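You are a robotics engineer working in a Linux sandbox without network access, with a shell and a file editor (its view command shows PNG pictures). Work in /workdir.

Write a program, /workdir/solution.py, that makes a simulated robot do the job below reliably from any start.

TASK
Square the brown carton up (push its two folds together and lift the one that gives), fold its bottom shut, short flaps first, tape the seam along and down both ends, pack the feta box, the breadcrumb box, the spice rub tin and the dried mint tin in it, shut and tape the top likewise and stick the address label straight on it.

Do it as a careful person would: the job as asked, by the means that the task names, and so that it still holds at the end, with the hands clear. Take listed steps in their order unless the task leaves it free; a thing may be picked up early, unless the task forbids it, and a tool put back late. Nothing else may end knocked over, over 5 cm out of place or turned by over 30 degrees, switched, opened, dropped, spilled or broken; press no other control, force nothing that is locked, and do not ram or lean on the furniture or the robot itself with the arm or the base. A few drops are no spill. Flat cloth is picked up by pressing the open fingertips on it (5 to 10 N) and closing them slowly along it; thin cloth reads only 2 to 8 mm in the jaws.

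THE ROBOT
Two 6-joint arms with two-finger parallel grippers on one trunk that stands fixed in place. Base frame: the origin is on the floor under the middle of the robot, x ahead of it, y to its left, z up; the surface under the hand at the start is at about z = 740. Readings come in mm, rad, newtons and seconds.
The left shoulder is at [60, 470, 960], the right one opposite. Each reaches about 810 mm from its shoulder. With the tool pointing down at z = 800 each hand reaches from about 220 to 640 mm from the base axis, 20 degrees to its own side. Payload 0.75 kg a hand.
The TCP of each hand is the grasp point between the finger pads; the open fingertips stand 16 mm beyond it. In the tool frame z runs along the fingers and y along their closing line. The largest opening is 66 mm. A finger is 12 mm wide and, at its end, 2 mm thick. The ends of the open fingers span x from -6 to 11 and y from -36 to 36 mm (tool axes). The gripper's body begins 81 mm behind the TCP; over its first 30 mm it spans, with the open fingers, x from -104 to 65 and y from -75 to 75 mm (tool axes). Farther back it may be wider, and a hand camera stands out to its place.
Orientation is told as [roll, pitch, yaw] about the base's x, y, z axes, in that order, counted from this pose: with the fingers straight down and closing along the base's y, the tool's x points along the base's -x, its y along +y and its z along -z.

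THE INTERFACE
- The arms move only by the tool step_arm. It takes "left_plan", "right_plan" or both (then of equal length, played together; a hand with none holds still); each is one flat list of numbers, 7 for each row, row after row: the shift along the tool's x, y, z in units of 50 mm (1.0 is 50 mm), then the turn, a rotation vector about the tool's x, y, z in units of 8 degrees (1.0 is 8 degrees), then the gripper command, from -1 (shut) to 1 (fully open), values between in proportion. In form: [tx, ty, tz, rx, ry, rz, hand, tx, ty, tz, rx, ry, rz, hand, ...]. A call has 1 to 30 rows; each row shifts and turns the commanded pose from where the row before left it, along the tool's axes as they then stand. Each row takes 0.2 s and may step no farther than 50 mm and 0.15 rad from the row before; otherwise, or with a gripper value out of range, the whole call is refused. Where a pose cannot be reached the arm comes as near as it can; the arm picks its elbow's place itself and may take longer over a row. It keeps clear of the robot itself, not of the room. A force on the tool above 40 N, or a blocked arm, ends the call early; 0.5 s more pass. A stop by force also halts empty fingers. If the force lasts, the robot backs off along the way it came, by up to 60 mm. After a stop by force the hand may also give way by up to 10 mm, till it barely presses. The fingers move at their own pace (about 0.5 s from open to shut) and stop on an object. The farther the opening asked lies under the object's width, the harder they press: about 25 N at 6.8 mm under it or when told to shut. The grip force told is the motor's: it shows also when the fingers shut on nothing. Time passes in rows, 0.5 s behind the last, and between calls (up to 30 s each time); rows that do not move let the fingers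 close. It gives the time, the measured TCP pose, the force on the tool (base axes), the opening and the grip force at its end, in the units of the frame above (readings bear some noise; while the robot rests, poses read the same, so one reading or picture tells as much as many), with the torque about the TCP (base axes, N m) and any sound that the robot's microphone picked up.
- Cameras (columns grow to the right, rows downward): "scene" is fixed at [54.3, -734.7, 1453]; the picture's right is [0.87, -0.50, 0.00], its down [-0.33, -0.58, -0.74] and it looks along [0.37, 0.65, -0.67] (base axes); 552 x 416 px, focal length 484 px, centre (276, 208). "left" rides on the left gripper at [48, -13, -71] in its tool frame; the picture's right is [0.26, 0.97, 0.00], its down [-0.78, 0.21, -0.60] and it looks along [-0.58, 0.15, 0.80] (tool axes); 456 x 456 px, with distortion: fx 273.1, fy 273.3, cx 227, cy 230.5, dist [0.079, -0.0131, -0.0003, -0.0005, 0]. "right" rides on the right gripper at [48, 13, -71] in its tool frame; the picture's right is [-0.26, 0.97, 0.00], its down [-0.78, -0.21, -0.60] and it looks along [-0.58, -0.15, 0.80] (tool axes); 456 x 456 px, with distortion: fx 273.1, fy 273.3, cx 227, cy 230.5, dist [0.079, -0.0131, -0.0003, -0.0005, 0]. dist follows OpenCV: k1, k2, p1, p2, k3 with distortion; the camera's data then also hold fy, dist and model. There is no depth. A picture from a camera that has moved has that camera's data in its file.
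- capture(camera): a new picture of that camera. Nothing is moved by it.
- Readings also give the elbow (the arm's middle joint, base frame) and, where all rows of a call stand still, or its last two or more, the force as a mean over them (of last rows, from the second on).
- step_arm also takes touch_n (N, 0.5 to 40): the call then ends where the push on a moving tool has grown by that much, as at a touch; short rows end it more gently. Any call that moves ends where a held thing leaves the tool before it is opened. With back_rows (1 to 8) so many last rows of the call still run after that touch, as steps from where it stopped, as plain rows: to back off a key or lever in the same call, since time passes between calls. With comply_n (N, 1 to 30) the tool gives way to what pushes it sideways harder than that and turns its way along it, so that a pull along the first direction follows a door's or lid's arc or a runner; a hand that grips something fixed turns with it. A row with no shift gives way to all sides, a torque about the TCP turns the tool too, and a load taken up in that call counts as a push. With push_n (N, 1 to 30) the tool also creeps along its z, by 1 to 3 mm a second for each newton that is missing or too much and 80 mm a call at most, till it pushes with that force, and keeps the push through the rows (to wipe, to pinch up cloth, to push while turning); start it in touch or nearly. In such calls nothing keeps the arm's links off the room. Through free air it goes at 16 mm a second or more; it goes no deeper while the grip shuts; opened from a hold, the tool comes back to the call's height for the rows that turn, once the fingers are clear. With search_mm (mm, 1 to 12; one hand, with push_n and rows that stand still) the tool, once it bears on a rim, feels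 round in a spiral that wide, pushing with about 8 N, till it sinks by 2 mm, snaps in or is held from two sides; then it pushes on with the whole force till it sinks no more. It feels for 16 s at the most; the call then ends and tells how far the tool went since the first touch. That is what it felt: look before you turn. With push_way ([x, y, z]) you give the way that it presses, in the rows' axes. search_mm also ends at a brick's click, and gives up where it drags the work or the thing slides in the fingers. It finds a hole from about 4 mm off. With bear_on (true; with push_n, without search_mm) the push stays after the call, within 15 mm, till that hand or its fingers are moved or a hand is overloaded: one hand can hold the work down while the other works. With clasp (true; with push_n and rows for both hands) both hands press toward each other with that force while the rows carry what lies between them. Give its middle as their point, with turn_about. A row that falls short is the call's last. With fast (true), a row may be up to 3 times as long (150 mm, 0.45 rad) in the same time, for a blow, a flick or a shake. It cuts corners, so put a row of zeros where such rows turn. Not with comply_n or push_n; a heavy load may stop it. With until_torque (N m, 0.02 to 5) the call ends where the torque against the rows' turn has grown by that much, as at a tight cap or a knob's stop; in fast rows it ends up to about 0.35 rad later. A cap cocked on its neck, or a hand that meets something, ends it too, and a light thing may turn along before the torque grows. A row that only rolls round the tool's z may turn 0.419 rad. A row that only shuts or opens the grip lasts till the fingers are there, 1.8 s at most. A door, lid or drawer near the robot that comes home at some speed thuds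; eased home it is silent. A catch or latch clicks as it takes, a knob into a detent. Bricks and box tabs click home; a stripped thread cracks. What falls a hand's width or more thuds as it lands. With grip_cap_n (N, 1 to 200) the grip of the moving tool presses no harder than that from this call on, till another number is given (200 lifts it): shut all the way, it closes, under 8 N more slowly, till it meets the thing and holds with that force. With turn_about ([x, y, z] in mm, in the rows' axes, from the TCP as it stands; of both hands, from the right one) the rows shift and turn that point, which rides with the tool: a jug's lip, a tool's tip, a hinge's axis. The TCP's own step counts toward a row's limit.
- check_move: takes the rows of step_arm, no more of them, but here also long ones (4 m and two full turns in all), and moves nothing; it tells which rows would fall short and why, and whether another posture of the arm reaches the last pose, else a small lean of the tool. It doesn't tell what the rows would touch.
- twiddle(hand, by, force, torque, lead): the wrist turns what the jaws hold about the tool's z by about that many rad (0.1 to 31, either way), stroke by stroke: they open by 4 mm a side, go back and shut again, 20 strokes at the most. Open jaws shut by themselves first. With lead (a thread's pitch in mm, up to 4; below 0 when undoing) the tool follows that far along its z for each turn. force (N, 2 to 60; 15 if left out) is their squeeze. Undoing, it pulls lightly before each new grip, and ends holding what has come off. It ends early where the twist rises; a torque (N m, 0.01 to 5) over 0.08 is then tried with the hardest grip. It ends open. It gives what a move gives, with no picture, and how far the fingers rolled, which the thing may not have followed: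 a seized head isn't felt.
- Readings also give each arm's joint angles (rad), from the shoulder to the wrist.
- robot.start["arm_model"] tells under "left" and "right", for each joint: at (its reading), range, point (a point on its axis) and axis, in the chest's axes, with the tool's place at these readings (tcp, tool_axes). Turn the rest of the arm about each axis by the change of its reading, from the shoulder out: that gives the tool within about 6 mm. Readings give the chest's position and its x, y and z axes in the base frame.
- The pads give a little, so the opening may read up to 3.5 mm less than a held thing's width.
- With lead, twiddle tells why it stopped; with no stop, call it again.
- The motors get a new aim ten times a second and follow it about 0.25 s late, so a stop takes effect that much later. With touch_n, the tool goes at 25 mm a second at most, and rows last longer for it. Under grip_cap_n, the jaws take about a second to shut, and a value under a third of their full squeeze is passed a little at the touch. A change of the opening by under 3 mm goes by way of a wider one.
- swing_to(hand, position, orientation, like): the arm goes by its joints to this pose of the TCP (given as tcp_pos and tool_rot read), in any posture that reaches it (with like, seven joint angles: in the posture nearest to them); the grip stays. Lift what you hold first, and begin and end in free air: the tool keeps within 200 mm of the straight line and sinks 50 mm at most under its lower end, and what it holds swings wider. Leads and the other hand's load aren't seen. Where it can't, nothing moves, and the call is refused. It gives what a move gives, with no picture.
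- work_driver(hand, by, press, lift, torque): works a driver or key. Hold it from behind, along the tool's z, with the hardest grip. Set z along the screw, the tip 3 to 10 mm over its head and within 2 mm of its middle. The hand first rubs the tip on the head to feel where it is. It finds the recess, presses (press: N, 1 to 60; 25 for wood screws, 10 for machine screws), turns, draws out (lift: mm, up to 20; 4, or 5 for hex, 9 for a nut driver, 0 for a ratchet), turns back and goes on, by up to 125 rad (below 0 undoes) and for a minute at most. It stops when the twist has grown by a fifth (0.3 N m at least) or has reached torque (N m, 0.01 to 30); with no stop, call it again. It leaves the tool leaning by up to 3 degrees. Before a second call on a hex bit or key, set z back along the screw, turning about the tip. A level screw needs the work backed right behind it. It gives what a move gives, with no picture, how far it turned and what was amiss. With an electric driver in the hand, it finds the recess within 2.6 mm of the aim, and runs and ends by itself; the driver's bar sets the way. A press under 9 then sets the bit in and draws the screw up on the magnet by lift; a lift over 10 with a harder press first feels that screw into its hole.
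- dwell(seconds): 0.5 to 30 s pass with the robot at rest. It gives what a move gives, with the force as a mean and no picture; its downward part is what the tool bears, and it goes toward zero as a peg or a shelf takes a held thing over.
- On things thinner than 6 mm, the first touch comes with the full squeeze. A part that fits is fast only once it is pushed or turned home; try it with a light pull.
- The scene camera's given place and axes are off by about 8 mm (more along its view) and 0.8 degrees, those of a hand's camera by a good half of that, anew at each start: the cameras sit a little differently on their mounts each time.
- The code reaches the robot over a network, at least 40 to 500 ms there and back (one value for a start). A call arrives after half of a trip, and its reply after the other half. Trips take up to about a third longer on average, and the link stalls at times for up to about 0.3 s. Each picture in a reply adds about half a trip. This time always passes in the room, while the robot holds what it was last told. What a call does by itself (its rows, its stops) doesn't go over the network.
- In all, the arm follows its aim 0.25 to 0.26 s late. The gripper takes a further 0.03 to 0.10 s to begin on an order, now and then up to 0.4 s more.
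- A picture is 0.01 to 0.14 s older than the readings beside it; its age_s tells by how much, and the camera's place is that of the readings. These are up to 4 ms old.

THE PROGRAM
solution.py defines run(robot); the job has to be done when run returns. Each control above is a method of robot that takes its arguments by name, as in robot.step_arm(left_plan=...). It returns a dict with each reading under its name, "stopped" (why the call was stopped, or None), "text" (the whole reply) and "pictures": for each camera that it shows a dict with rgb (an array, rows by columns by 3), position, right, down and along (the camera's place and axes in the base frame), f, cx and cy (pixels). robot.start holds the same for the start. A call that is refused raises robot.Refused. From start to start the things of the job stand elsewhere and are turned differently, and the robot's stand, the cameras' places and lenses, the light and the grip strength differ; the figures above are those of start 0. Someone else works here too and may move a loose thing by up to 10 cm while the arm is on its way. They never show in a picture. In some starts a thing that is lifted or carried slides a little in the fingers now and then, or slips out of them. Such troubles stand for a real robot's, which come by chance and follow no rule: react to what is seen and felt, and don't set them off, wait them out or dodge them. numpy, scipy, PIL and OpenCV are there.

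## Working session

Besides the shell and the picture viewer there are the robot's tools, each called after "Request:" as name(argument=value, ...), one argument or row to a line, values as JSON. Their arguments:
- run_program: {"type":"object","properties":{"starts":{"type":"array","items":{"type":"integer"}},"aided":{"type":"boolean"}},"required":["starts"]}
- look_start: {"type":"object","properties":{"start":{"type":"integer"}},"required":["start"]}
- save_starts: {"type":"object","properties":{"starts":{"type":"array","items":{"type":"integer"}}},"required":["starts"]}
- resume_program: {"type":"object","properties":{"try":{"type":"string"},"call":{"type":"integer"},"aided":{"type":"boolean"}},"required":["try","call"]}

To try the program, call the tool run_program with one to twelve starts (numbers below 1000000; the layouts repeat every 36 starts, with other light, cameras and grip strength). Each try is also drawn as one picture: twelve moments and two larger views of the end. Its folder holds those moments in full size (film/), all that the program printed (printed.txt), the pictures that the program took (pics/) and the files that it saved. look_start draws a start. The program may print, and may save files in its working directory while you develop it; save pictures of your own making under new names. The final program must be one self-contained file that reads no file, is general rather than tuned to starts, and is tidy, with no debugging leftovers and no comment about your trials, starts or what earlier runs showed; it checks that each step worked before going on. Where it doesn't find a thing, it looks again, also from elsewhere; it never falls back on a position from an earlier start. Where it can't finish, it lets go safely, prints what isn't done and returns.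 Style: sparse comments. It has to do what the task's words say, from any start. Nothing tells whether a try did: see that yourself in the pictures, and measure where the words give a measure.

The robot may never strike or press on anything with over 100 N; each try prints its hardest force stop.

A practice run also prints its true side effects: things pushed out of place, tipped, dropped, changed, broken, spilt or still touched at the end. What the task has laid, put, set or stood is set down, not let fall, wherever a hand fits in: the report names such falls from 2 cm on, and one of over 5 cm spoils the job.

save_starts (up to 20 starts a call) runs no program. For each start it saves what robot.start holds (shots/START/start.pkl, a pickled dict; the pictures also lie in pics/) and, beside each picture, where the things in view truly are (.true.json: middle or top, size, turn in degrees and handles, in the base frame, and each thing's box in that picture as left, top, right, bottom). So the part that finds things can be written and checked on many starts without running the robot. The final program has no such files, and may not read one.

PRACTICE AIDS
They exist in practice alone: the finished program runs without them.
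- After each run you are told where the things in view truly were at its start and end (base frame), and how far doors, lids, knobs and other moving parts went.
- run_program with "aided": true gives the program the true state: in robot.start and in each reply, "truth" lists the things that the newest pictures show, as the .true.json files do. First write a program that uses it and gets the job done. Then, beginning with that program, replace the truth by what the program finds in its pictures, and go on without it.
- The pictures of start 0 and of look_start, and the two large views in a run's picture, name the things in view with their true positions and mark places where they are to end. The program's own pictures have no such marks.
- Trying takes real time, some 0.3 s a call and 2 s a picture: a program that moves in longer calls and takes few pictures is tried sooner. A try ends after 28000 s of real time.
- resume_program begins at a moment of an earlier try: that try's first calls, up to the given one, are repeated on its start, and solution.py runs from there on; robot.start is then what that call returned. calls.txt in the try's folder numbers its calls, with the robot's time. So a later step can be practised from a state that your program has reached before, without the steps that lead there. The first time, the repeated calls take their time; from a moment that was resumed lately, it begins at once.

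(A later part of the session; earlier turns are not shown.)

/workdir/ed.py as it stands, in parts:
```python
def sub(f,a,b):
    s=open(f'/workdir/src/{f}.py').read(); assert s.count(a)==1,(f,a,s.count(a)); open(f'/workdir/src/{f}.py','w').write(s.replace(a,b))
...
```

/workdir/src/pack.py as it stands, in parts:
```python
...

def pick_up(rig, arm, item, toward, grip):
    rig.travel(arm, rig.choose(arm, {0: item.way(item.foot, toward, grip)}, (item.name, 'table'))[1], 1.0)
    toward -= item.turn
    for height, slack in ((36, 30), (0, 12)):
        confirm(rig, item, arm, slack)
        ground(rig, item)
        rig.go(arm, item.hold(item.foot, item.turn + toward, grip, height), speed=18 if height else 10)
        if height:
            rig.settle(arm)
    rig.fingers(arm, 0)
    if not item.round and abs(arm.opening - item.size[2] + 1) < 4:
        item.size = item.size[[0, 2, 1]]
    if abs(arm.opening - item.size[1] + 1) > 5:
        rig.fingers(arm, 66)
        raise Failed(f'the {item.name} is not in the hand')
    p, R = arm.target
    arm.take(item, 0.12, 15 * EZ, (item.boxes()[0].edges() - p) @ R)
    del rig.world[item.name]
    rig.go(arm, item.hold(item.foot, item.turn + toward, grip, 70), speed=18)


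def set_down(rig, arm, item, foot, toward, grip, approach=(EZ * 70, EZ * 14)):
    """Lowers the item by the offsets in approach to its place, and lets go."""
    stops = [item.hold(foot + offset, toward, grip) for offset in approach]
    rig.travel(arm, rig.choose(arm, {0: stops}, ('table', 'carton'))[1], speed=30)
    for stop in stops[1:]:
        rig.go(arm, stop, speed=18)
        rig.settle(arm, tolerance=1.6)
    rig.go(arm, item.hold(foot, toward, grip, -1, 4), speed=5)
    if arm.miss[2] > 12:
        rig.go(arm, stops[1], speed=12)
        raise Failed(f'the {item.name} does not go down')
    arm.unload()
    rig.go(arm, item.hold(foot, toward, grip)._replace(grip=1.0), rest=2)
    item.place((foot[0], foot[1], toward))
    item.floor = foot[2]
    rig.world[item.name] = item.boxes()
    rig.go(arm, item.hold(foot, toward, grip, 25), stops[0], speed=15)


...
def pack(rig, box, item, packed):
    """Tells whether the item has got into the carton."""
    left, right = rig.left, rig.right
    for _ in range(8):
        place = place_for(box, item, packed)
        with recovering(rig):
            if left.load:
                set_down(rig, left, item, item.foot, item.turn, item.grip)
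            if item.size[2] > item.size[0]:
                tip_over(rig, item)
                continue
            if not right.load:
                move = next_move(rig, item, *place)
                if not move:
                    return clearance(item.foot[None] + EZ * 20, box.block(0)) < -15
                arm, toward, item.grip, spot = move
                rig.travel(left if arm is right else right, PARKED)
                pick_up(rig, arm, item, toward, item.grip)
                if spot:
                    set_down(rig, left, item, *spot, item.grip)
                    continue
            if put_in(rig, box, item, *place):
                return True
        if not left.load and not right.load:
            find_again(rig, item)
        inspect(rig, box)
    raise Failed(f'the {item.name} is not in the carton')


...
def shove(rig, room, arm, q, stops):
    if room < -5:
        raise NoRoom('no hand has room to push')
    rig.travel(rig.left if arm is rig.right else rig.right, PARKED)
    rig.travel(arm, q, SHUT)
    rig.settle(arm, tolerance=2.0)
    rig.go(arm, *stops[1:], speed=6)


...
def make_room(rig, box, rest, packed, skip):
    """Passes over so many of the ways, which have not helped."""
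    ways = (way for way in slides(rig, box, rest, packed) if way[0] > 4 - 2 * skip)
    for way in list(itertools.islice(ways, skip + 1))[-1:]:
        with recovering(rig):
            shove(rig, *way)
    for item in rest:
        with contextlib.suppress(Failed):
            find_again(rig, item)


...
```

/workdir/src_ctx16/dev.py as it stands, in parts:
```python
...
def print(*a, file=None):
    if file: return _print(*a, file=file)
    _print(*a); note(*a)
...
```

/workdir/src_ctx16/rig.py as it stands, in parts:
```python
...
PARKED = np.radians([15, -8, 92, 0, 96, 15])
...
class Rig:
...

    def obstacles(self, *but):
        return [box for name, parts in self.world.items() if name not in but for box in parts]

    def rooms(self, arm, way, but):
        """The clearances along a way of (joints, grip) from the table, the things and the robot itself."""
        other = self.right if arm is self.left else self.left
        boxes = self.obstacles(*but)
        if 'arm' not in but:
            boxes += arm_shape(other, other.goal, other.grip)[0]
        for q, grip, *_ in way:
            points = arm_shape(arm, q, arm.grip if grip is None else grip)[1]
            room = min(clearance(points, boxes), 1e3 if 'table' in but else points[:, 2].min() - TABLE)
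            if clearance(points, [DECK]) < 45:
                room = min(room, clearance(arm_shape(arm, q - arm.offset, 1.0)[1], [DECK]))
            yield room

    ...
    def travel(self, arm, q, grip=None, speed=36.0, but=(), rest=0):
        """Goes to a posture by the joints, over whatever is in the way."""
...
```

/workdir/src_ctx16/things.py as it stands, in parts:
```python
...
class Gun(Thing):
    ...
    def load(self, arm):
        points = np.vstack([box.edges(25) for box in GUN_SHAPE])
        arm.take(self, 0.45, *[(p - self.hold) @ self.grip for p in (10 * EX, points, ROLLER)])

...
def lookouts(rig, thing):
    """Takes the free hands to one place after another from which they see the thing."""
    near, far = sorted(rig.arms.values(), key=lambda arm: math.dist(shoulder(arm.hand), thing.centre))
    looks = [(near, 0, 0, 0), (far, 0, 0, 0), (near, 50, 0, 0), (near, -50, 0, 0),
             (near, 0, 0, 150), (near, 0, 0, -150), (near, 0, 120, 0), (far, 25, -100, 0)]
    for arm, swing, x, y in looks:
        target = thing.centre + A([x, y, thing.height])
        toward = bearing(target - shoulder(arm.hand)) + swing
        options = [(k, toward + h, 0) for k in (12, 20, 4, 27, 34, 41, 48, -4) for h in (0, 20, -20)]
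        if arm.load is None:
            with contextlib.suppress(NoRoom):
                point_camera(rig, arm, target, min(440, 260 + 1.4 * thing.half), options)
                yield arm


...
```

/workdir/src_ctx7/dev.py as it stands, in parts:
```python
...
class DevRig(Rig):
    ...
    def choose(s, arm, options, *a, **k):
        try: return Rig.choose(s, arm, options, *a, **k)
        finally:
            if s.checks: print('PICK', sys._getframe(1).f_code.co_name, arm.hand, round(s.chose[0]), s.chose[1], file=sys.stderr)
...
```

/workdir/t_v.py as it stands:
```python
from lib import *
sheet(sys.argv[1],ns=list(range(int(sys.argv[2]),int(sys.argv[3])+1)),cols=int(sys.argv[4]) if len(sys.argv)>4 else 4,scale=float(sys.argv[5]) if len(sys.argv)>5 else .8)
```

View /workdir/v/a.png

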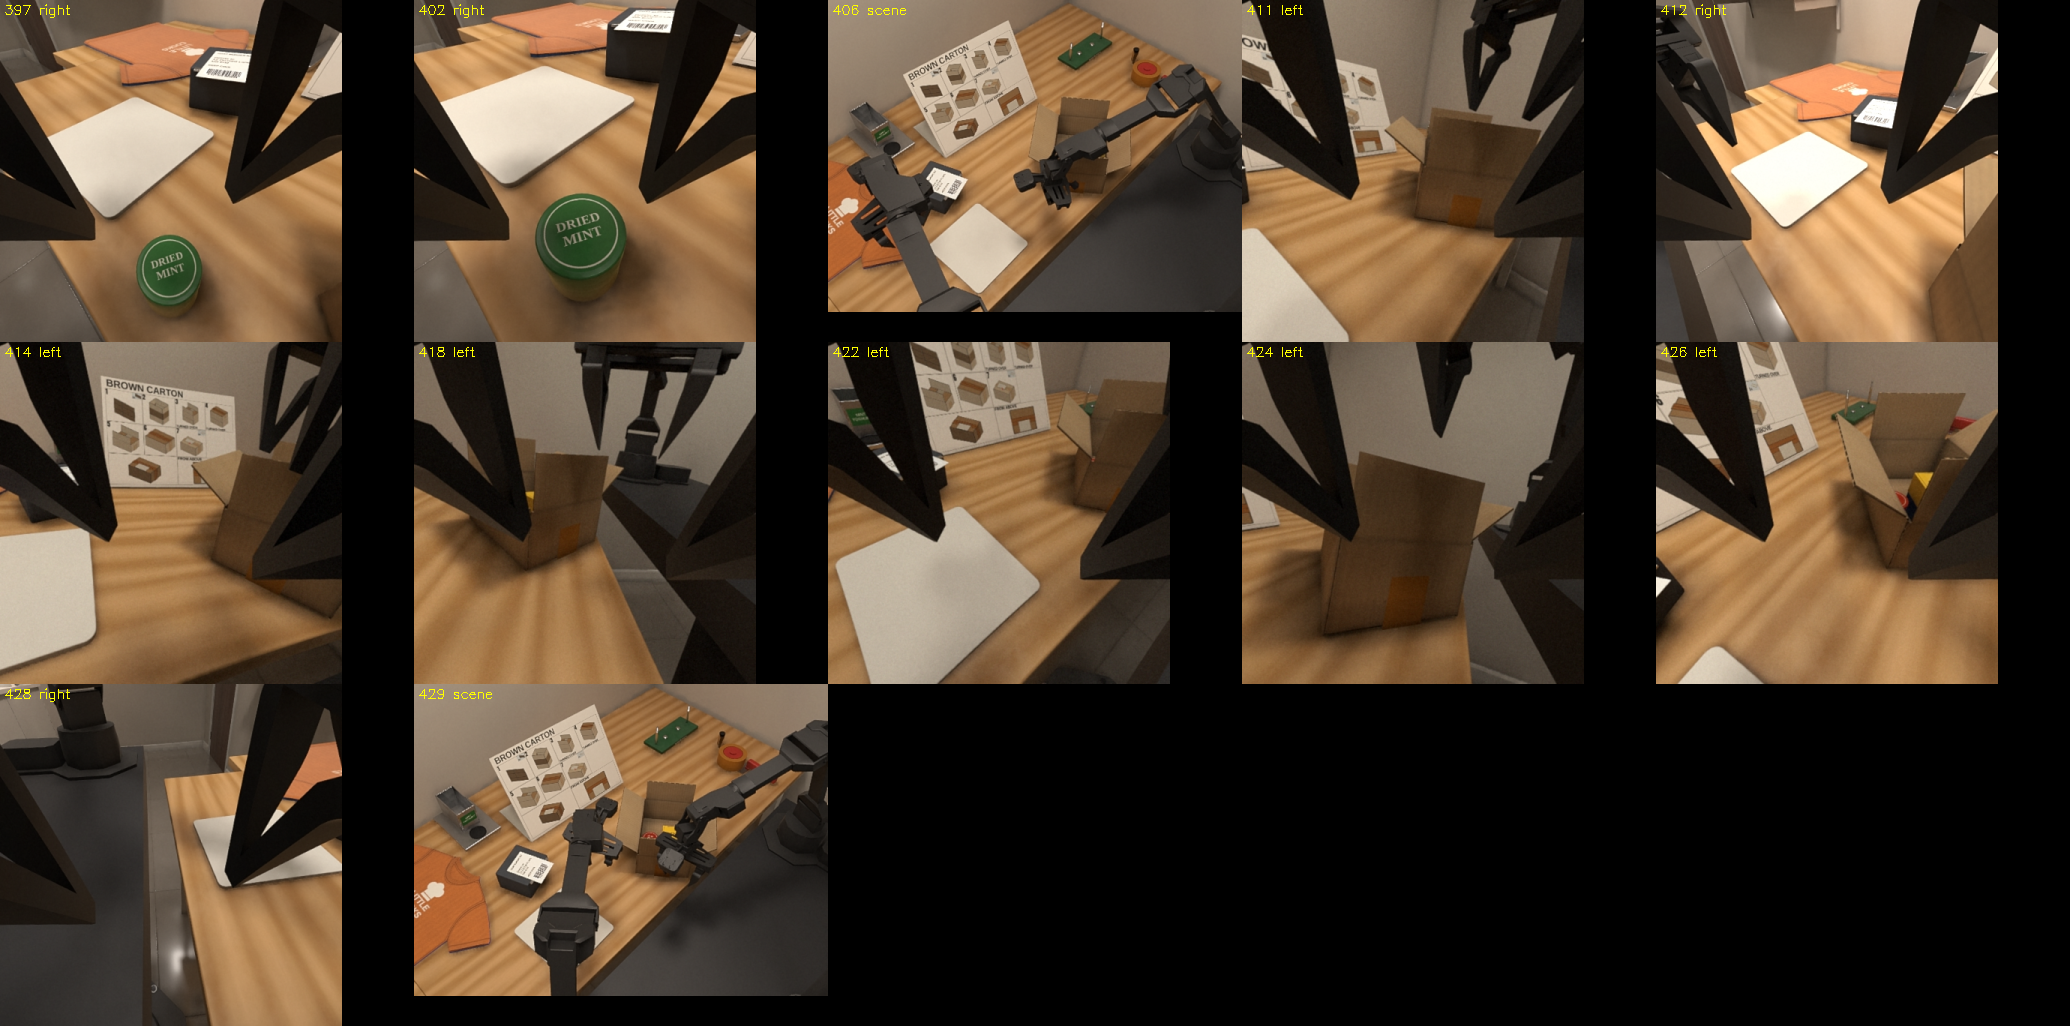

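```bash
cd /workdir && tail -22 runs/076_start254/notes.txt | cut -c1-220; python3 t_v.py 076_start254 318 348 5 0.75; cat src/dev.py | head -120
```

```text
256 see feta box 1 0.89 [295.  17.  80.] mv=2 err=-1,1,0.2
261 see feta box 1 0.86 [294.  16.  80.] mv=1 err=-2,0,-0.1
280 see breadcrumb box 1 0.85 [390.   3.  80.] mv=2 err=0,1,-1.1
283 see breadcrumb box 1 0.88 [391.   7.  81.] mv=4 err=1,5,-0.4
299 see spice rub tin 1 0.89 [313. 126.   0.] mv=0 err=-1,0,0.0
304 see spice rub tin 1 0.88 [312. 126.   0.] mv=1 err=-2,0,0.0
316 see spice rub tin 1 0.83 [298.  18.  60.] mv=4 err=-0,0,0.0
321 see spice rub tin 1 0.84 [364.  35.  60.] mv=67 err=2,3,0.0
321 back_off
325 see spice rub tin 1 0.88 [361.  33.  60.] mv=4 err=-1,1,0.0
Trouble: the spice rub tin does not show where it was
325 back_off
330 see spice rub tin 2 0.85 [361.  33.  60.] mv=0 err=-1,1,0.0
334 see carton 2 0.38 [ 382. -221.  -52.] mv=0 err=-2,1,0.4 [0.0, 0.0] [-51.0, -57.0] -50 -56 0 0
337 see spice rub tin 1 0.87 [361.  34.  60.] mv=1 err=-1,2,0.0
340 see spice rub tin 1 0.87 [361.  33.  60.] mv=1 err=-1,1,0.0
Trouble: the right arm finds no room to work
343 back_off
345 STOP ['run_route']
345 FAILED left hand out of reach, approached as far as the arm can: row 15 (row 15: the arm would meet the other arm; short by 4.0 mm and 0.0 rad) ['fill', 'pack_all', 'pack', 'inspect', 'lookouts', 'point_camera', 'tra
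346 STOP ['run_route']
346 back_off
import pickle, time, os, sys, traceback
np.set_printoptions(suppress=True, linewidth=170, precision=2)
def note(*a):
    with open('notes.txt', 'a') as f: print(*a, file=f)
_print = print
def print(*a, file=None):
    if file: return _print(*a, file=file)
    _print(*a); note(*a)
def dump(o):
    if isinstance(o, Box): return ('BOX', o.centre, o.axes, o.half*2)
    if isinstance(o, Thing): return ('THING', type(o).__name__, {k: x for k, x in o.__dict__.items()})
    if isinstance(o, list): return [dump(x) for x in o]
    if isinstance(o, dict): return {k: dump(x) for k, x in o.items()}
    return o
def undump(o):
    if isinstance(o, tuple) and o and isinstance(o[0], str) and o[0] == 'BOX': return Box(*o[1:])
    if isinstance(o, tuple) and o and isinstance(o[0], str) and o[0] == 'THING':
        C = globals()[o[1]]; t = C.__new__(C); t.__dict__.update(o[2]); C is Item and t.__dict__.setdefault('flat', tuple(t.size)); return t
    if isinstance(o, list): return [undump(x) for x in o]
    if isinstance(o, dict): return {k: undump(x) for k, x in o.items()}
    return o
class DevRig(Rig):
    checks = False
    def __init__(s, robot):
        Rig.__init__(s, robot); s.n = 0; s.log = []; s.views = []; s.truth = {}; s.note(robot.start)
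    def note(s, o):
        for t in o.get('truth') or []: s.truth[t['name']] = t
    def call(s, name, **kw):
        s.n += 1
        err = None
        try: o = Rig.call(s, name, **kw)
        except Stopped as e: o, err = s.reply, e
        s.note(o)
        f = sys._getframe(1); st = []
        while f and len(st) < 7: st.append(f.f_code.co_name); f = f.f_back
        who = [x for x in st if x not in ('play', 'go', 'both', 'settle', 'look', 'travel', 'fingers', 'swing_to', '<listcomp>', '<genexpr>', 'point_camera', 'lookouts', 'wrapper', 'roll')][:1]
        s.log.append((s.n, name, kw, {k: v for k, v in o.items() if k != 'pictures'}, {h: dict(a.__dict__, load=a.load and tuple(a.load[1:])) for h, a in s.arms.items()}, who))
        if err: print(s.n, 'STOP', who)
        if o.get('heard') and set(str(o['heard']).replace(',', ' ').split()) - {'rip'}: (note if who == ['draw_tape'] else print)(s.n, 'SOUND', who, o['heard'])
        if err: raise err
        return o
    def go(s, arm, *a, **k):
        Rig.go(s, arm, *a, **k); f = sys._getframe(1)
        if f.f_code.co_name == 'cross_edge' and arm.opening > f.f_locals['width']+.7: print(s.n, 'EDGE', arm.opening); s.look(s.left); s.scene()
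    def look(s, arm):
        v = Rig.look(s, arm); s.keep(v, arm.hand); return v
    def keep(s, v, cam):
        v.n = s.n; s.views.append(dict(n=s.n, cam=cam, who=s.log[-1][5], view={k: x for k, x in v.__dict__.items() if k not in ('arm', 'rgb')}, truth=s.log[-1][3].get('truth'), arms={h: dict(a.__dict__, load=a.load and tuple(a.load[1:])) for h, a in s.arms.items()}))
    def scene(s):
        v = View(s.call('capture', camera='scene')['pictures']['scene']); s.keep(v, 'scene'); return v
    def mark(s, job, k):
        pickle.dump(dict(n=s.n, step=k, edge=s.edge, truth=s.truth, world=dump(s.world), job=dump({a: b for a, b in job.__dict__.items() if a != 'rig'}), **{h: a.__dict__ for h, a in s.arms.items()}), open(f'ck_{k}.pkl', 'wb'))
    def restore(s, job, path):
        st = pickle.load(open(path, 'rb')); s.n = st['n']; s.edge = st.get('edge', 284.); s.truth = {**st['truth'], **s.truth}; s.world = undump(st['world']); job.__dict__.update(undump(st['job']))
        for h in SIDE: s.arms[h].__dict__.update(st[h])
        return st['step']
    def save(s):
        pickle.dump(dict(log=s.log, views=s.views), open('log.pkl', 'wb'))
def true_pose(rig, thing):
    T = rig.truth; t = T.get({'carton': 'brown carton', 'tape gun': 'red tape gun'}.get(thing.name, thing.name))
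    if isinstance(thing, Carton):
        T = {t['name'][13:]: t for t in rig.log[-1][3].get('truth') or [] if 'brown carton' in t['name']}
        for (a, b), w in itertools.product((('left', 'right'), ('front', 'back')), ('bottom', 'top')):
            if f'{a} {w} flap' in T and f'{b} {w} flap' in T:
                p, q = A(T[f'{a} {w} flap']['pivot']), A(T[f'{b} {w} flap']['pivot']); return A([*(p+q)[:2]/2, bearing(q-p)-(a == 'front')*90])
        return None
    if not t: return None
    if isinstance(thing, Sleeve): return A([*(A(t['centre'])+79*heading(t['yaw']))[:2], t['yaw']])
    return A([*t['centre'][:2], t['yaw']+90*(t['size'][0] < t['size'][1])])
def spy(rig):
    def back(rig, old=back_off):
        note(rig.n, 'back_off'); rig.scene(); old(rig)
    globals()['back_off'] = back
    for C in (Sleeve, Carton, Item, Gun, Label):
        def wrapper(self, views, reach, find=C.find):
            r = find(self, views, reach); self.score = r[1]; return r
        C.find = wrapper
    def sight(self, views, reach, old=Thing.sight):
        ok = old(self, views, reach); t = true_pose(rig, self); e = None if t is None else self.pose-t
        extra = [self.angle] if isinstance(self, Sleeve) else [self.short, self.long] if isinstance(self, Carton) else []
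        if isinstance(self, (Sleeve, Carton)): extra += [round(x['now']) for n, x in sorted(rig.truth.items()) if 'now' in x and (getattr(self, 'side', 'right wall')) in n]
        note(rig.n, 'see' if ok else 'MISS', self.name, len(views), f'{self.score:.2f}', self.pose.round(), f'mv={self.moved:.0f}', '' if e is None else f'err={e[0]:.0f},{e[1]:.0f},{wrap(e[2], self.period) * bool(self.half):.1f}', *extra)
        return ok
    Thing.sight = sight
def run(robot):
    rig = DevRig(robot); job = Job(rig); spy(rig); first = 0; t0 = time.time()
    if globals().get('RESUME'): first = rig.restore(job, RESUME)
    try:
        for k, (name, step) in enumerate(job.steps()):
            if first <= k < globals().get('LAST', 99):
                globals().get('STEP', {}).get(k, lambda job: step())(job); rig.scene(); rig.mark(job, k+1); (print if k == 9 else note)(f"D{k}@{rig.n}/{rig.reply['time_s']:.0f}s"); rig.save()
    except Failed as e: print(rig.n, 'FAILED', e, [f.name for f in traceback.extract_tb(e.__traceback__)][2:])
    except Exception: traceback.print_exc(file=sys.stdout, limit=-4); rig.save(); return
    try:
        if not globals().get('STAY'): job.clear_hands()
    finally: rig.save()
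```

View /workdir/v/a.png

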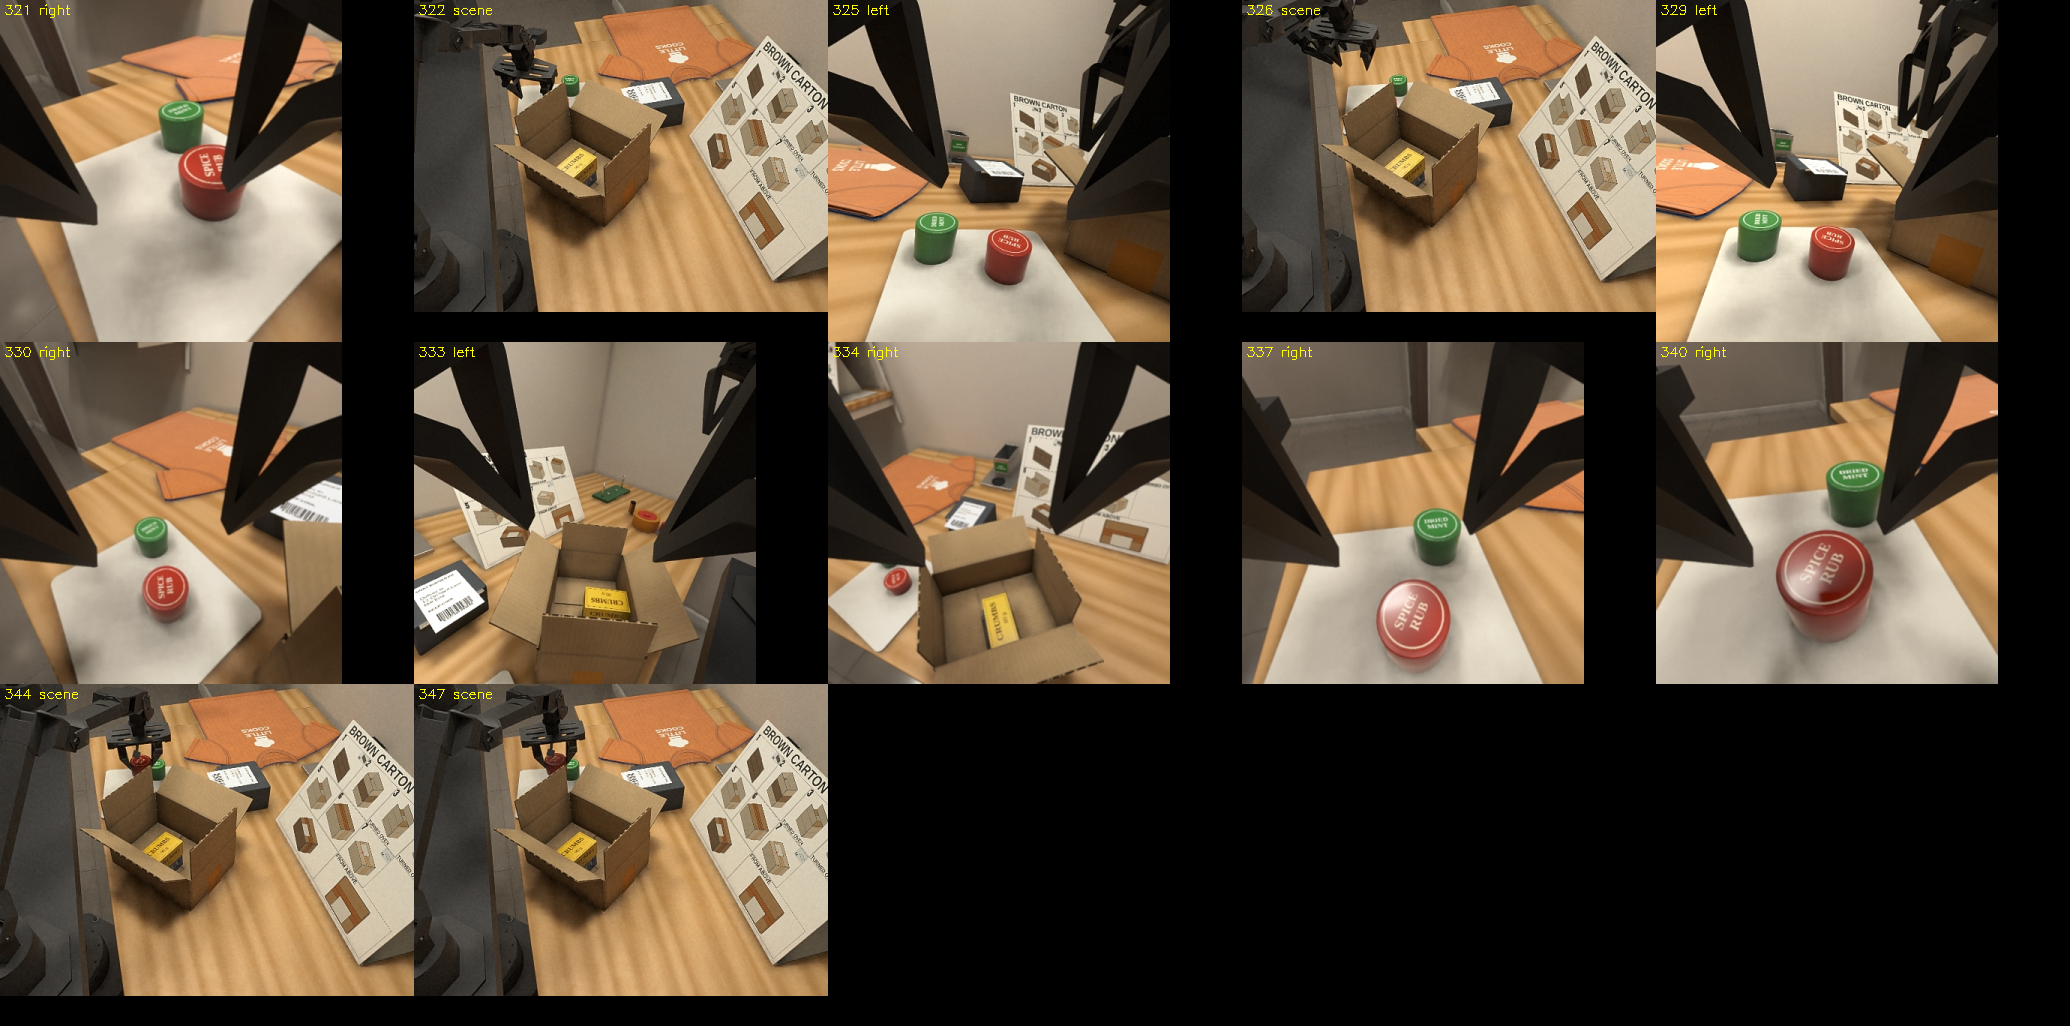

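```bash
cd /workdir && python3 - <<'E'
from ed import *
sub('rig','''    def obstacles(self, *but):''','''    def other(self, arm):
        return self.right if arm is self.left else self.left

    def obstacles(self, *but):''')
sub('rig','''        other = self.right if arm is self.left else self.left
        boxes = self.obstacles(*but)
''','''        other, boxes = self.other(arm), self.obstacles(*but)
''')
sub('pack','''def pick_up(rig, arm, item, toward, grip):
''','''def pick_up(rig, arm, item, toward, grip):
    rig.travel(rig.other(arm), PARKED)
''')
sub('pack','''    rig.travel(arm, rig.choose(arm, {0: stops}, ('table', 'carton'))[1], speed=30)
''','''    rig.travel(rig.other(arm), PARKED)
    rig.travel(arm, rig.choose(arm, {0: stops}, ('table', *rig.world))[1], speed=30)
''')
sub('pack','''                rig.travel(left if arm is right else right, PARKED)
''','')
sub('pack','''    rig.travel(rig.left if arm is rig.right else rig.right, PARKED)
''','''    rig.travel(rig.other(arm), PARKED)
''')
sub('things','''            with contextlib.suppress(NoRoom):
                point_camera''','''            with contextlib.suppress(Failed):
                point_camera''')
E
grep -n "is rig.left\|is rig.right\|is left\|is right" src/*.py | grep -v dev.py
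python3 lg.py 076_start260 448 460 | cut -c1-170;  python3 lg.py 076_start260 492 504 | cut -c1-170; python3 lg.py 076_start260 535 560 | grep "start_tap\|cross\|draw" | cut -c1-170; python3 lg.py 076_start260 150 200 | grep "start_tap\|cross" | cut -c1-170; python3 lg.py 076_start240 560 760 | grep "start_tap\|cross" | cut -c1-170
```

```text
src/calib.py:154:            if k == 0 and arm is rig.right:
src/square.py:61:    tools = [(k, -65, roll) for k in (35, 40) for roll in (0, -90)] if arm is rig.left else [(0, 20, 0), (20, 20, 0)]
448 aim_gun 1 t=892 | [ 354 -172  846] e[-3  2 -6] F[-1 -0 27] 66 | [ 504 -345 1060] e[-2 -0 -6] F[0 0 0] 22 
449 aim_gun 1 t=893 | [ 354 -172  846] e[-3  2 -6] F[-1 -0 25] 66 | [ 508 -345 1066] e[ 1 -1  0] F[ 3  1 -8] 22 
451 aim_gun 2 t=894 | [ 354 -172  846] e[-3  2 -6] F[-1  1 26] 66 | [ 506 -346 1065] e[-0 -1 -1] F[-7 -1 -7] 22 
453 start_tap 8 t=896 | [ 354 -172  846] e[-3  2 -6] F[-1 -0 26] 66 | [ 502 -345  974] e[-2 -2 -2] F[ 0 -0  0] 22 
454 start_tap 1 t=897 | [ 354 -172  848] e[-3  2 -5] F[-0  1 26] 66 | [ 506 -343  977] e[2 0 1] F[-7 -2 -5] 22 
455 start_tap 7 t=899 | [ 354 -172  848] e[-3  2 -5] F[-0  1 26] 66 | [ 484 -320  972] e[-6  5 -4] F[11 -2 -6] 23 rip
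456 start_tap 6 t=901 | [ 354 -172  848] e[-3  2 -5] F[-1  1 26] 66 | [ 487 -318 1012] e[-4  7  1] F[ 3 -2 -9] 23 
457 cross_edg 17 t=905 | [ 354 -172  848] e[-3  2 -5] F[-2  0 25] 66 | [ 461 -293 1030] e[-6  2 -4] F[7 0 8] 22 snap, rip
458 draw_tape 9 t=908 | [ 354 -172  848] e[-3  2 -5] F[-1  0 26] 66 | [ 414 -234 1030] e[-6 -2 -3] F[7 2 7] 22 rip, rip
459 tear_off 20 t=913 | [ 354 -172  848] e[-3  2 -5] F[-1  1 26] 66 | [ 393 -199 1151] e[ 0 -1  0] F[-3 -5 -9] 22 snap
492 aim_gun 1 t=987 | [ 356 -172  847] e[-0  3 -5] F[-1  1 27] 66 | [ 507 -344 1062] e[-0 -1 -3] F[-1  1  0] 22 
493 aim_gun 1 t=988 | [ 356 -172  847] e[-0  3 -5] F[-0  1 26] 66 | [ 508 -344 1062] e[ 1 -1 -3] F[10  1 -2] 22 
494 aim_gun 1 t=988 | [ 356 -172  847] e[-0  3 -5] F[-1  0 26] 66 | [ 507 -344 1065] e[ 0 -0 -1] F[ 8  1 -3] 22 
496 aim_gun 2 t=990 | [ 356 -172  847] e[-0  3 -5] F[-1  1 26] 66 | [ 508 -343 1067] e[0 1 1] F[-7 -1 -7] 22 
498 start_tap 8 t=992 | [ 356 -172  847] e[-0  3 -5] F[-2  1 26] 66 | [ 504 -342  974] e[-1 -1 -1] F[-0 -1 -0] 22 
499 start_tap 7 t=994 | [ 356 -172  847] e[-0  3 -5] F[-1  1 26] 66 | [ 485 -320  971] e[-6  4 -4] F[11 -2 -5] 23 rip
500 start_tap 6 t=996 | [ 356 -172  847] e[-0  3 -5] F[-1  2 26] 66 | [ 488 -316 1013] e[-4  7  3] F[ 4 -3 -9] 23 
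501 cross_edg 17 t=1000 | [ 356 -172  847] e[-0  3 -5] F[ 0  0 26] 66 | [ 462 -291 1029] e[-6  2 -4] F[7 1 8] 22 snap, rip
502 draw_tape 9 t=1003 | [ 356 -172  847] e[-0  3 -5] F[-1  1 26] 66 | [ 414 -232 1030] e[-7 -0 -3] F[7 1 6] 22 rip, rip
503 tear_off 20 t=1008 | [ 356 -172  847] e[-0  3 -5] F[-1  2 26] 66 | [ 395 -199 1150] e[ 0 -2 -0] F[-3 -5 -9] 22 snap
546 start_tap 8 t=1091 | [ 353 -171  847] e[-4  4 -5] F[ 1  0 26] 66 | [ 505 -343  974] e[-1 -1 -2] F[ 1 -0 -0] 22 
547 start_tap 1 t=1092 | [ 353 -171  847] e[-4  4 -5] F[-1 -0 27] 66 | [ 507 -341  977] e[2 0 1] F[-8 -2 -6] 22 
548 start_tap 7 t=1094 | [ 353 -171  847] e[-4  4 -5] F[-0  0 26] 66 | [ 485 -318  972] e[-6  6 -3] F[12 -1 -5] 23 rip
549 start_tap 6 t=1096 | [ 353 -171  847] e[-4  4 -5] F[-0 -0 27] 66 | [ 489 -316 1015] e[-3  8  4] F[ 4 -2 -9] 23 rip
550 cross_edg 17 t=1100 | [ 353 -171  847] e[-4  4 -5] F[-0 -0 25] 66 | [ 464 -290 1029] e[-5  3 -4] F[6 0 7] 22 rip
551 draw_tape 9 t=1102 | [ 353 -171  847] e[-4  4 -5] F[-1  0 26] 66 | [ 416 -232 1030] e[-5 -0 -3] F[6 1 8] 22 rip, rip
556 draw_tape 18 t=1114 | [ 397 -134  847] e[-1  3 -6] F[ 2 -2 24] 0 | [ 328 -108 1029] e[ 0  2 -3] F[-2 -6  2] 22 rip, rip, rip, rip
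557 draw_tape 4 t=1116 | [ 397 -134  848] e[-1  3 -5] F[ 3 -2 25] 0 | [ 315  -94 1022] e[-3  4 -9] F[-1 -4 -4] 22 
558 draw_tape 30 t=1122 | [ 397 -134  848] e[-1  3 -5] F[ 1 -1 24] 0 | [237  11 919] e[ 5 -4 -2] F[-5 10 -4] 23 rip
559 draw_tape 2 t=1124 | [ 397 -134  848] e[-1  3 -5] F[ 1 -1 24] 0 | [241   5 908] e[ 6 -6 -5] F[-6 17 -8] 23 
560 draw_tape 2 t=1125 | [ 397 -134  848] e[-1  3 -5] F[ 0 -2 23] 0 | [243   2 905] e[ 6 -6 -4] F[-6 16 -7] 23 snap, rip
171 start_tap 8 t=367 | [ 353 -173  927] e[-1  3 -3] F[-0 -1 27] 66 | [ 515 -333 1044] e[ 0 -1 -3] F[-1 -0 -0] 22 
172 start_tap 1 t=368 | [ 353 -173  927] e[-1  3 -3] F[-1 -1 27] 66 | [ 513 -331 1046] e[-1  1 -1] F[ 2  1 -9] 22 
173 start_tap 7 t=370 | [ 353 -173  927] e[-1  3 -3] F[-0 -0 27] 66 | [ 494 -310 1042] e[-5  5 -5] F[12 -3 -4] 23 rip
174 start_tap 7 t=372 | [ 353 -173  927] e[-1  3 -3] F[ 0 -2 27] 66 | [ 495 -308 1091] e[-4  7  3] F[ 3 -3 -8] 23 rip
175 cross_edg 17 t=376 | [ 353 -173  927] e[-1  3 -3] F[ 1 -0 25] 66 | [ 467 -284 1106] e[-7  3 -4] F[7 2 9] 22 rip
565 start_tap 8 t=1164 | [ 357 -170  852] e[-2  2 -1] F[-1  0 27] 66 | [ 509 -338  972] e[ 0  1 -3] F[ 0 -1 -2] 22 
566 start_tap 1 t=1165 | [ 357 -170  852] e[-2  2 -1] F[-1 -0 26] 66 | [ 508 -337  974] e[-1  1 -1] F[ 2  1 -7] 22 
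567 start_tap 7 t=1167 | [ 357 -170  852] e[-2  2 -1] F[-1  0 27] 66 | [ 489 -315  970] e[-6  6 -5] F[11 -2 -4] 23 rip
568 start_tap 6 t=1169 | [ 357 -170  852] e[-2  2 -1] F[-1  1 26] 66 | [ 491 -313 1012] e[-4  8  2] F[ 4 -3 -9] 23 
569 cross_edg 17 t=1173 | [ 357 -170  852] e[-2  2 -1] F[-2  0 26] 66 | [ 468 -289 1032] e[-5  1 -1] F[ 6  1 10] 22 snap, rip
614 start_tap 8 t=1268 | [ 354 -169  851] e[-4  2 -2] F[-2  1 27] 66 | [ 509 -339  973] e[ 1 -1 -2] F[ 2 -0 -1] 22 
615 start_tap 7 t=1270 | [ 354 -169  851] e[-4  2 -2] F[-2  1 28] 66 | [ 489 -315  972] e[-6  5 -3] F[11 -1 -5] 23 rip
616 start_tap 6 t=1272 | [ 354 -169  851] e[-4  2 -2] F[-0  0 27] 66 | [ 491 -313 1013] e[-3  6  3] F[  3  -3 -10] 23 
617 cross_edg 17 t=1276 | [ 354 -169  851] e[-4  2 -2] F[ 0  1 26] 66 | [ 467 -286 1033] e[-4  3  0] F[ 7  1 11] 22 rip, rip
676 start_tap 8 t=1406 | [ 360 -168  851] e[ 0  4 -2] F[-1  0 28] 66 | [ 508 -338  973] e[-0  1 -2] F[ 0 -1 -0] 22 
677 start_tap 7 t=1408 | [ 360 -168  851] e[ 0  3 -2] F[-1  2 28] 66 | [ 488 -316  970] e[-6  6 -6] F[ 7 -2 -7] 23 rip, snap, rip
678 start_tap 6 t=1410 | [ 360 -168  851] e[ 0  3 -2] F[-0 -0 27] 66 | [ 491 -313 1011] e[-4  8  1] F[ 4 -2 -9] 23 snap, rip
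679 cross_edg 17 t=1414 | [ 360 -168  851] e[ 0  3 -2] F[-0 -1 27] 66 | [ 467 -287 1034] e[-4  4  1] F[ 7  1 11] 22 snap, rip, rip
723 start_tap 8 t=1508 | [ 359 -166  851] e[-0  4 -2] F[-1 -0 27] 66 | [ 507 -339  972] e[ 0 -0 -4] F[ 1 -1 -1] 22 
724 start_tap 1 t=1509 | [ 359 -166  851] e[-0  4 -2] F[-0 -0 26] 66 | [ 507 -337  975] e[ 1  1 -1] F[  1   0 -10] 22 
725 start_tap 7 t=1512 | [ 359 -166  851] e[-0  4 -2] F[-2  1 26] 66 | [ 487 -315  972] e[-6  6 -3] F[12 -2 -6] 23 rip
726 start_tap 6 t=1513 | [ 359 -166  851] e[-0  4 -2] F[-1  1 27] 66 | [ 489 -314 1013] e[-4  7  2] F[  3  -2 -10] 23 rip, rip
727 cross_edg 17 t=1518 | [ 359 -166  851] e[-0  4 -2] F[-0  0 27] 66 | [ 465 -287 1033] e[-5  3 -1] F[ 7  1 10] 22 rip
```

```bash
cd /workdir && cat > t_snap.py <<'E'
import pickle,glob,os,re
import numpy as np
rows=[]
for d in sorted(glob.glob('runs/0[67]*')):
    if d<'runs/066' or not os.path.exists(d+'/log.pkl'): continue
    L=pickle.load(open(d+'/log.pkl','rb'))['log']
    for i,(n,name,kw,o,arms,who) in enumerate(L):
        if who==['cross_edge'] and L[i-1][5]==['start_tape']:
            h=lambda j:str(L[j][3].get('heard') or '').replace(', ','+')
            side='top' if o['right_tcp_pos'][2]<1075 else 'bot'
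            rows.append((side,'snap' in h(i),h(i-2),h(i-1),h(i),d[5:],n))
from collections import Counter
print(Counter((r[0],r[1]) for r in rows))
for k,v in sorted(Counter((r[0],r[2],r[3],r[1]) for r in rows).items()): print(k,v)
for r in rows:
    if r[1]: print(r)
E
python3 t_snap.py; python3 t_v.py 076_start260 459 545 6 0.7
```

```text
Counter({('bot', False): 72, ('top', False): 57, ('top', True): 8, ('bot', True): 1})
('bot', '', 'rip', False) 31
('bot', '', 'rip', True) 1
('bot', '', 'rip+rip', False) 1
('bot', 'rip', 'rip', False) 40
('top', 'rip', '', False) 3
('top', 'rip', '', True) 5
('top', 'rip', 'rip', False) 51
('top', 'rip', 'rip', True) 2
('top', 'rip', 'rip+rip', False) 1
('top', 'rip+snap+rip', 'snap+rip', False) 2
('top', 'rip+snap+rip', 'snap+rip', True) 1
('top', True, 'rip', 'rip', 'snap+rip', '069_start129', 473)
('top', True, 'rip', '', 'snap+rip', '069_start129', 518)
('top', True, 'rip', '', 'snap+rip', '069_start129', 565)
('top', True, 'rip', 'rip', 'snap+rip', '073_start186', 503)
('bot', True, '', 'rip', 'snap+rip', '075_start233', 173)
('top', True, 'rip', '', 'snap+rip', '076_start240', 569)
('top', True, 'rip+snap+rip', 'snap+rip', 'snap+rip+rip', '076_start240', 679)
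('top', True, 'rip', '', 'snap+rip', '076_start260', 457)
('top', True, 'rip', '', 'snap+rip', '076_start260', 501)
```

View /workdir/v/a.png

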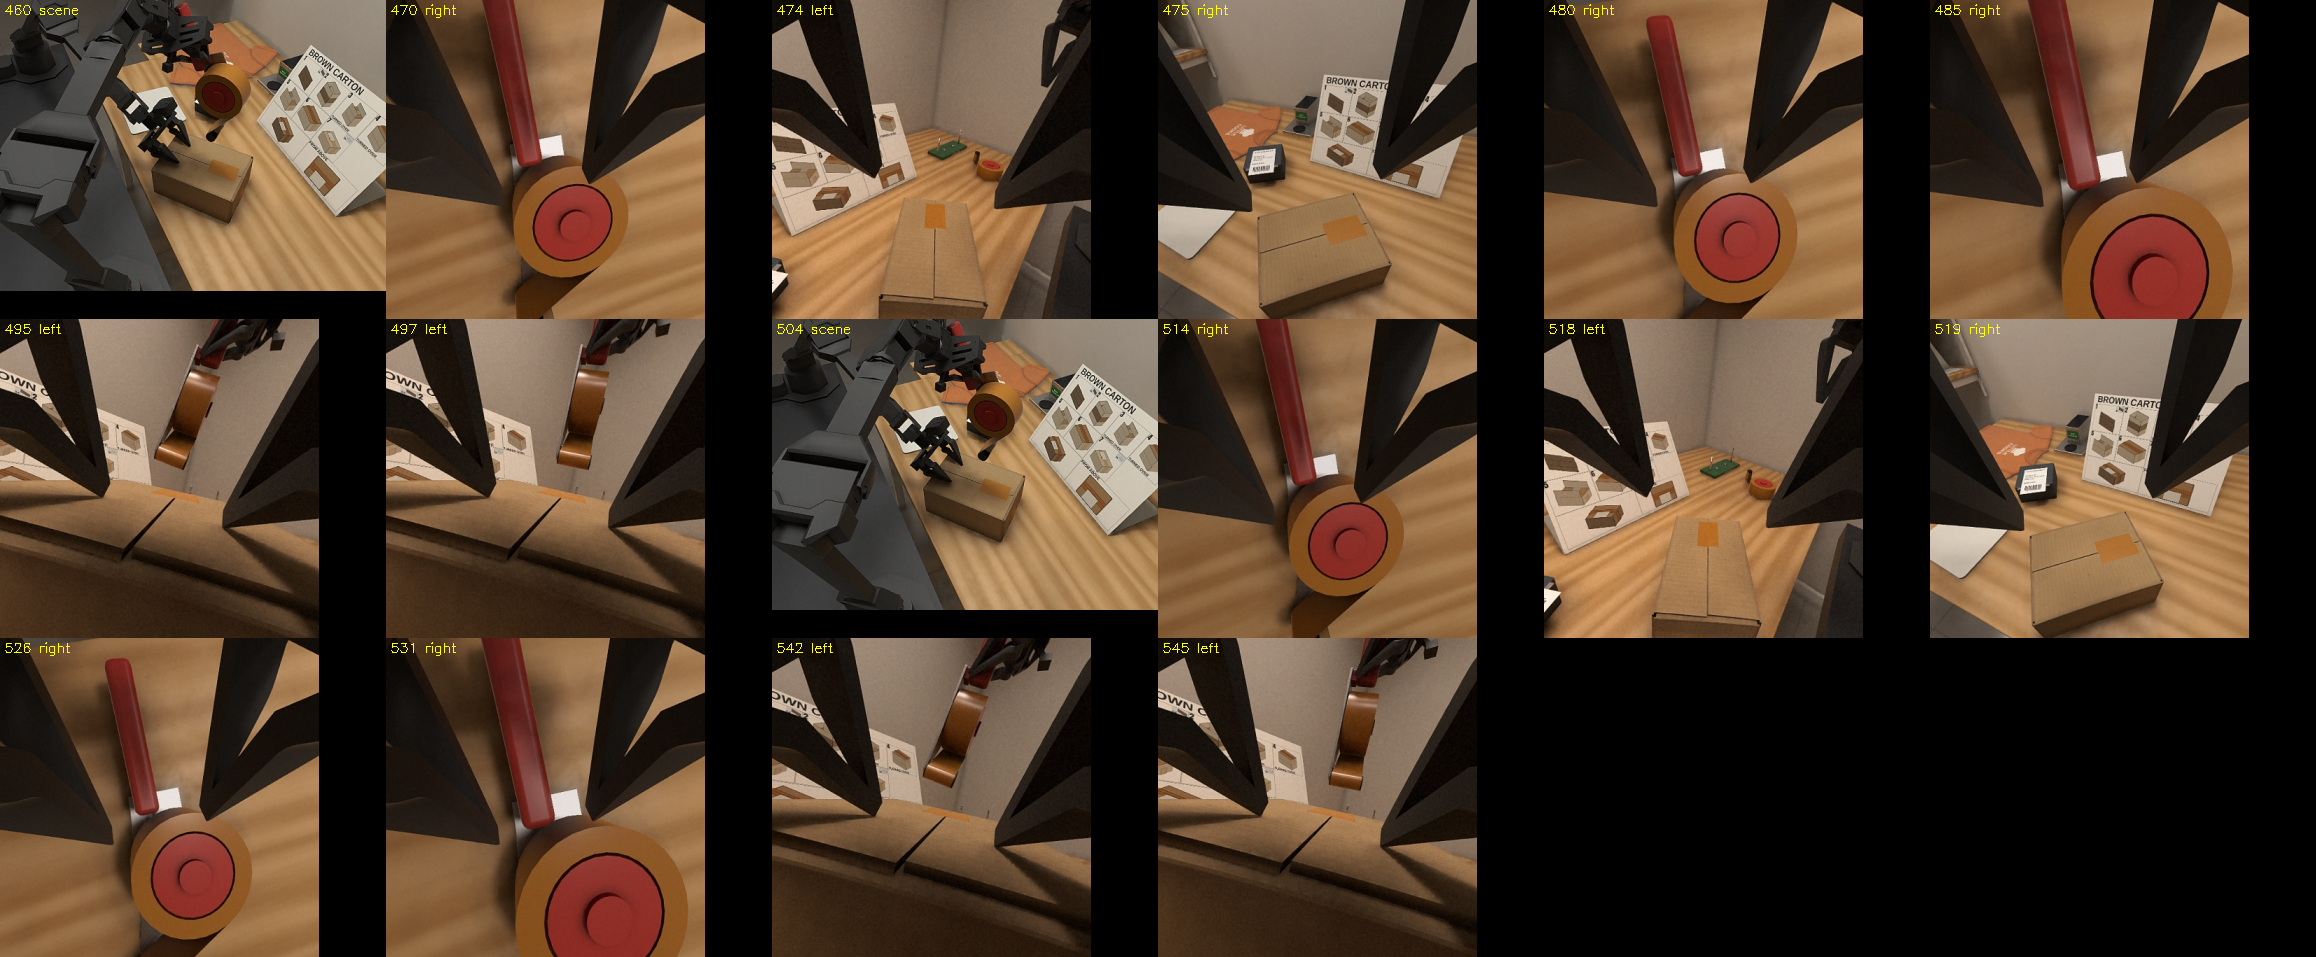

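```bash
cd /workdir && grep -n "^4[0-9][0-9] \|D7\|D8" runs/076_start260/notes.txt | cut -c1-150 | head -24; cat mkck.py mk.sh; grep -n "def centre_up" -A14 src/*.py; grep "^6[0-9][0-9] " runs/076_start240/notes.txt | cut -c1-140; python3 t_v.py 076_start240 635 660 5 0.9
```

```text
45:412 see carton 2 0.31 [ 390. -218.  -53.] mv=1 err=-1,0,0.2 [90.0, 90.0] [-51.0, -57.0] -52 -55 86 86
46:428 see carton 2 0.33 [ 390. -218.  -53.] mv=1 err=-0,0,-0.4 [90.0, 90.0] [51.0, 51.0] 52 50 88 88
47:D7@429/852s
48:434 see tape gun 1 0.93 [ 430. -731.   -5.] mv=0 err=-2,-0,0.0
49:439 see tape gun 1 0.85 [ 430. -731.   -5.] mv=1 err=-2,0,0.2
50:457 SOUND ['cross_edge'] snap, rip
51:459 SOUND ['tear_off'] snap
53:459 back_off
54:470 see tape gun 1 0.90 [ 431. -732.   -5.] mv=2 err=-2,-0,0.0
55:475 see carton 2 0.32 [ 390. -218.  -52.] mv=0 err=-0,0,-0.2 [90.0, 90.0] [90.0, 90.0] 90 90 90 90
56:480 see tape gun 1 0.92 [ 431. -732.   -5.] mv=0 err=-2,-0,0.0
57:485 see tape gun 1 0.86 [ 431. -732.   -5.] mv=1 err=-2,-0,0.2
70:D8@584/1182s
import sys; from lib import *
run,n,base=sys.argv[1],int(sys.argv[2]),sys.argv[3]
log,V,arms=loadrun(run); st=pickle.load(open(base,'rb')); e=[e for e in log if e[0]==n][0]
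st.update(n=n,**e[4]); 
for k in sys.argv[4:]: st['world'].pop(k,None)
pickle.dump(st,open(rundir(run)+f'/ck_{n}.pkl','wb'))
#!/bin/bash
cd /workdir; for f in base cam body rig calib see things square carry fold tape pack label main $2; do cat src/$f.py; echo; echo; done > solution.py
[ "$1" = final ] || { cat src/dev.py >> solution.py; echo -e "$1" >> solution.py; }
python3 -m py_compile solution.py
src/carry.py:68:def centre_up(rig, box):
src/carry.py-69-    """Puts the carton back where the hands can work on it, if it has been shifted."""
src/carry.py-70-    for dip, tilt in ((20, 26), (32, 38), (8, 14), (40, 50), (20, 26)):
src/carry.py-71-        if math.dist(box.pose[:2], box.home[:2]) < 32 and abs(box.turn - box.home[2]) < 12:
src/carry.py-72-            return
src/carry.py-73-        path = [(Carton(pose, box.side).at(0, 0, CLASP[box.side]), pose[2], 0, dip, tilt) for pose in (box.pose, box.home)]
src/carry.py-74-        with recovering(rig):
src/carry.py-75-            clasp_and_turn(rig, path, (10, 10), 15, 0)
src/carry.py-76-            box.place(box.home)
src/carry.py-77-        inspect(rig, box)
src/carry.py-78-
src/carry.py-79-
src/carry.py-80-def turn_over(rig, box):
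src/carry.py-81-    for _ in range(3):
src/carry.py-82-        goal = Carton(work_place(rig), 'top')
627 SOUND ['draw_tape'] rip, snap, rip
629 SOUND ['draw_tape'] snap
644 see tape gun 1 0.93 [ 438. -731.   -6.] mv=9 err=-7,-4,-0.8
649 see carton 2 0.31 [ 393. -215.  -53.] mv=0 err=-2,-3,-0.5 [90.0, 90.0] [90.0, 90.0] 90 90 90 90
656 see tape gun 1 0.93 [ 437. -732.   -6.] mv=1 err=-8,-5,-0.9
661 see tape gun 1 0.90 [ 437. -732.   -6.] mv=1 err=-8,-4,-0.8
677 SOUND ['start_tape'] rip, snap, rip
678 SOUND ['start_tape'] snap, rip
679 SOUND ['cross_edge'] snap, rip, rip
681 SOUND ['tear_off'] snap
681 back_off
694 see tape gun 1 0.93 [ 435. -732.   -5.] mv=6 err=-8,-4,0.0
699 see carton 2 0.31 [ 392. -214.  -53.] mv=0 err=-4,-2,-0.7 [90.0, 90.0] [90.0, 90.0] 90 90 90 90
```

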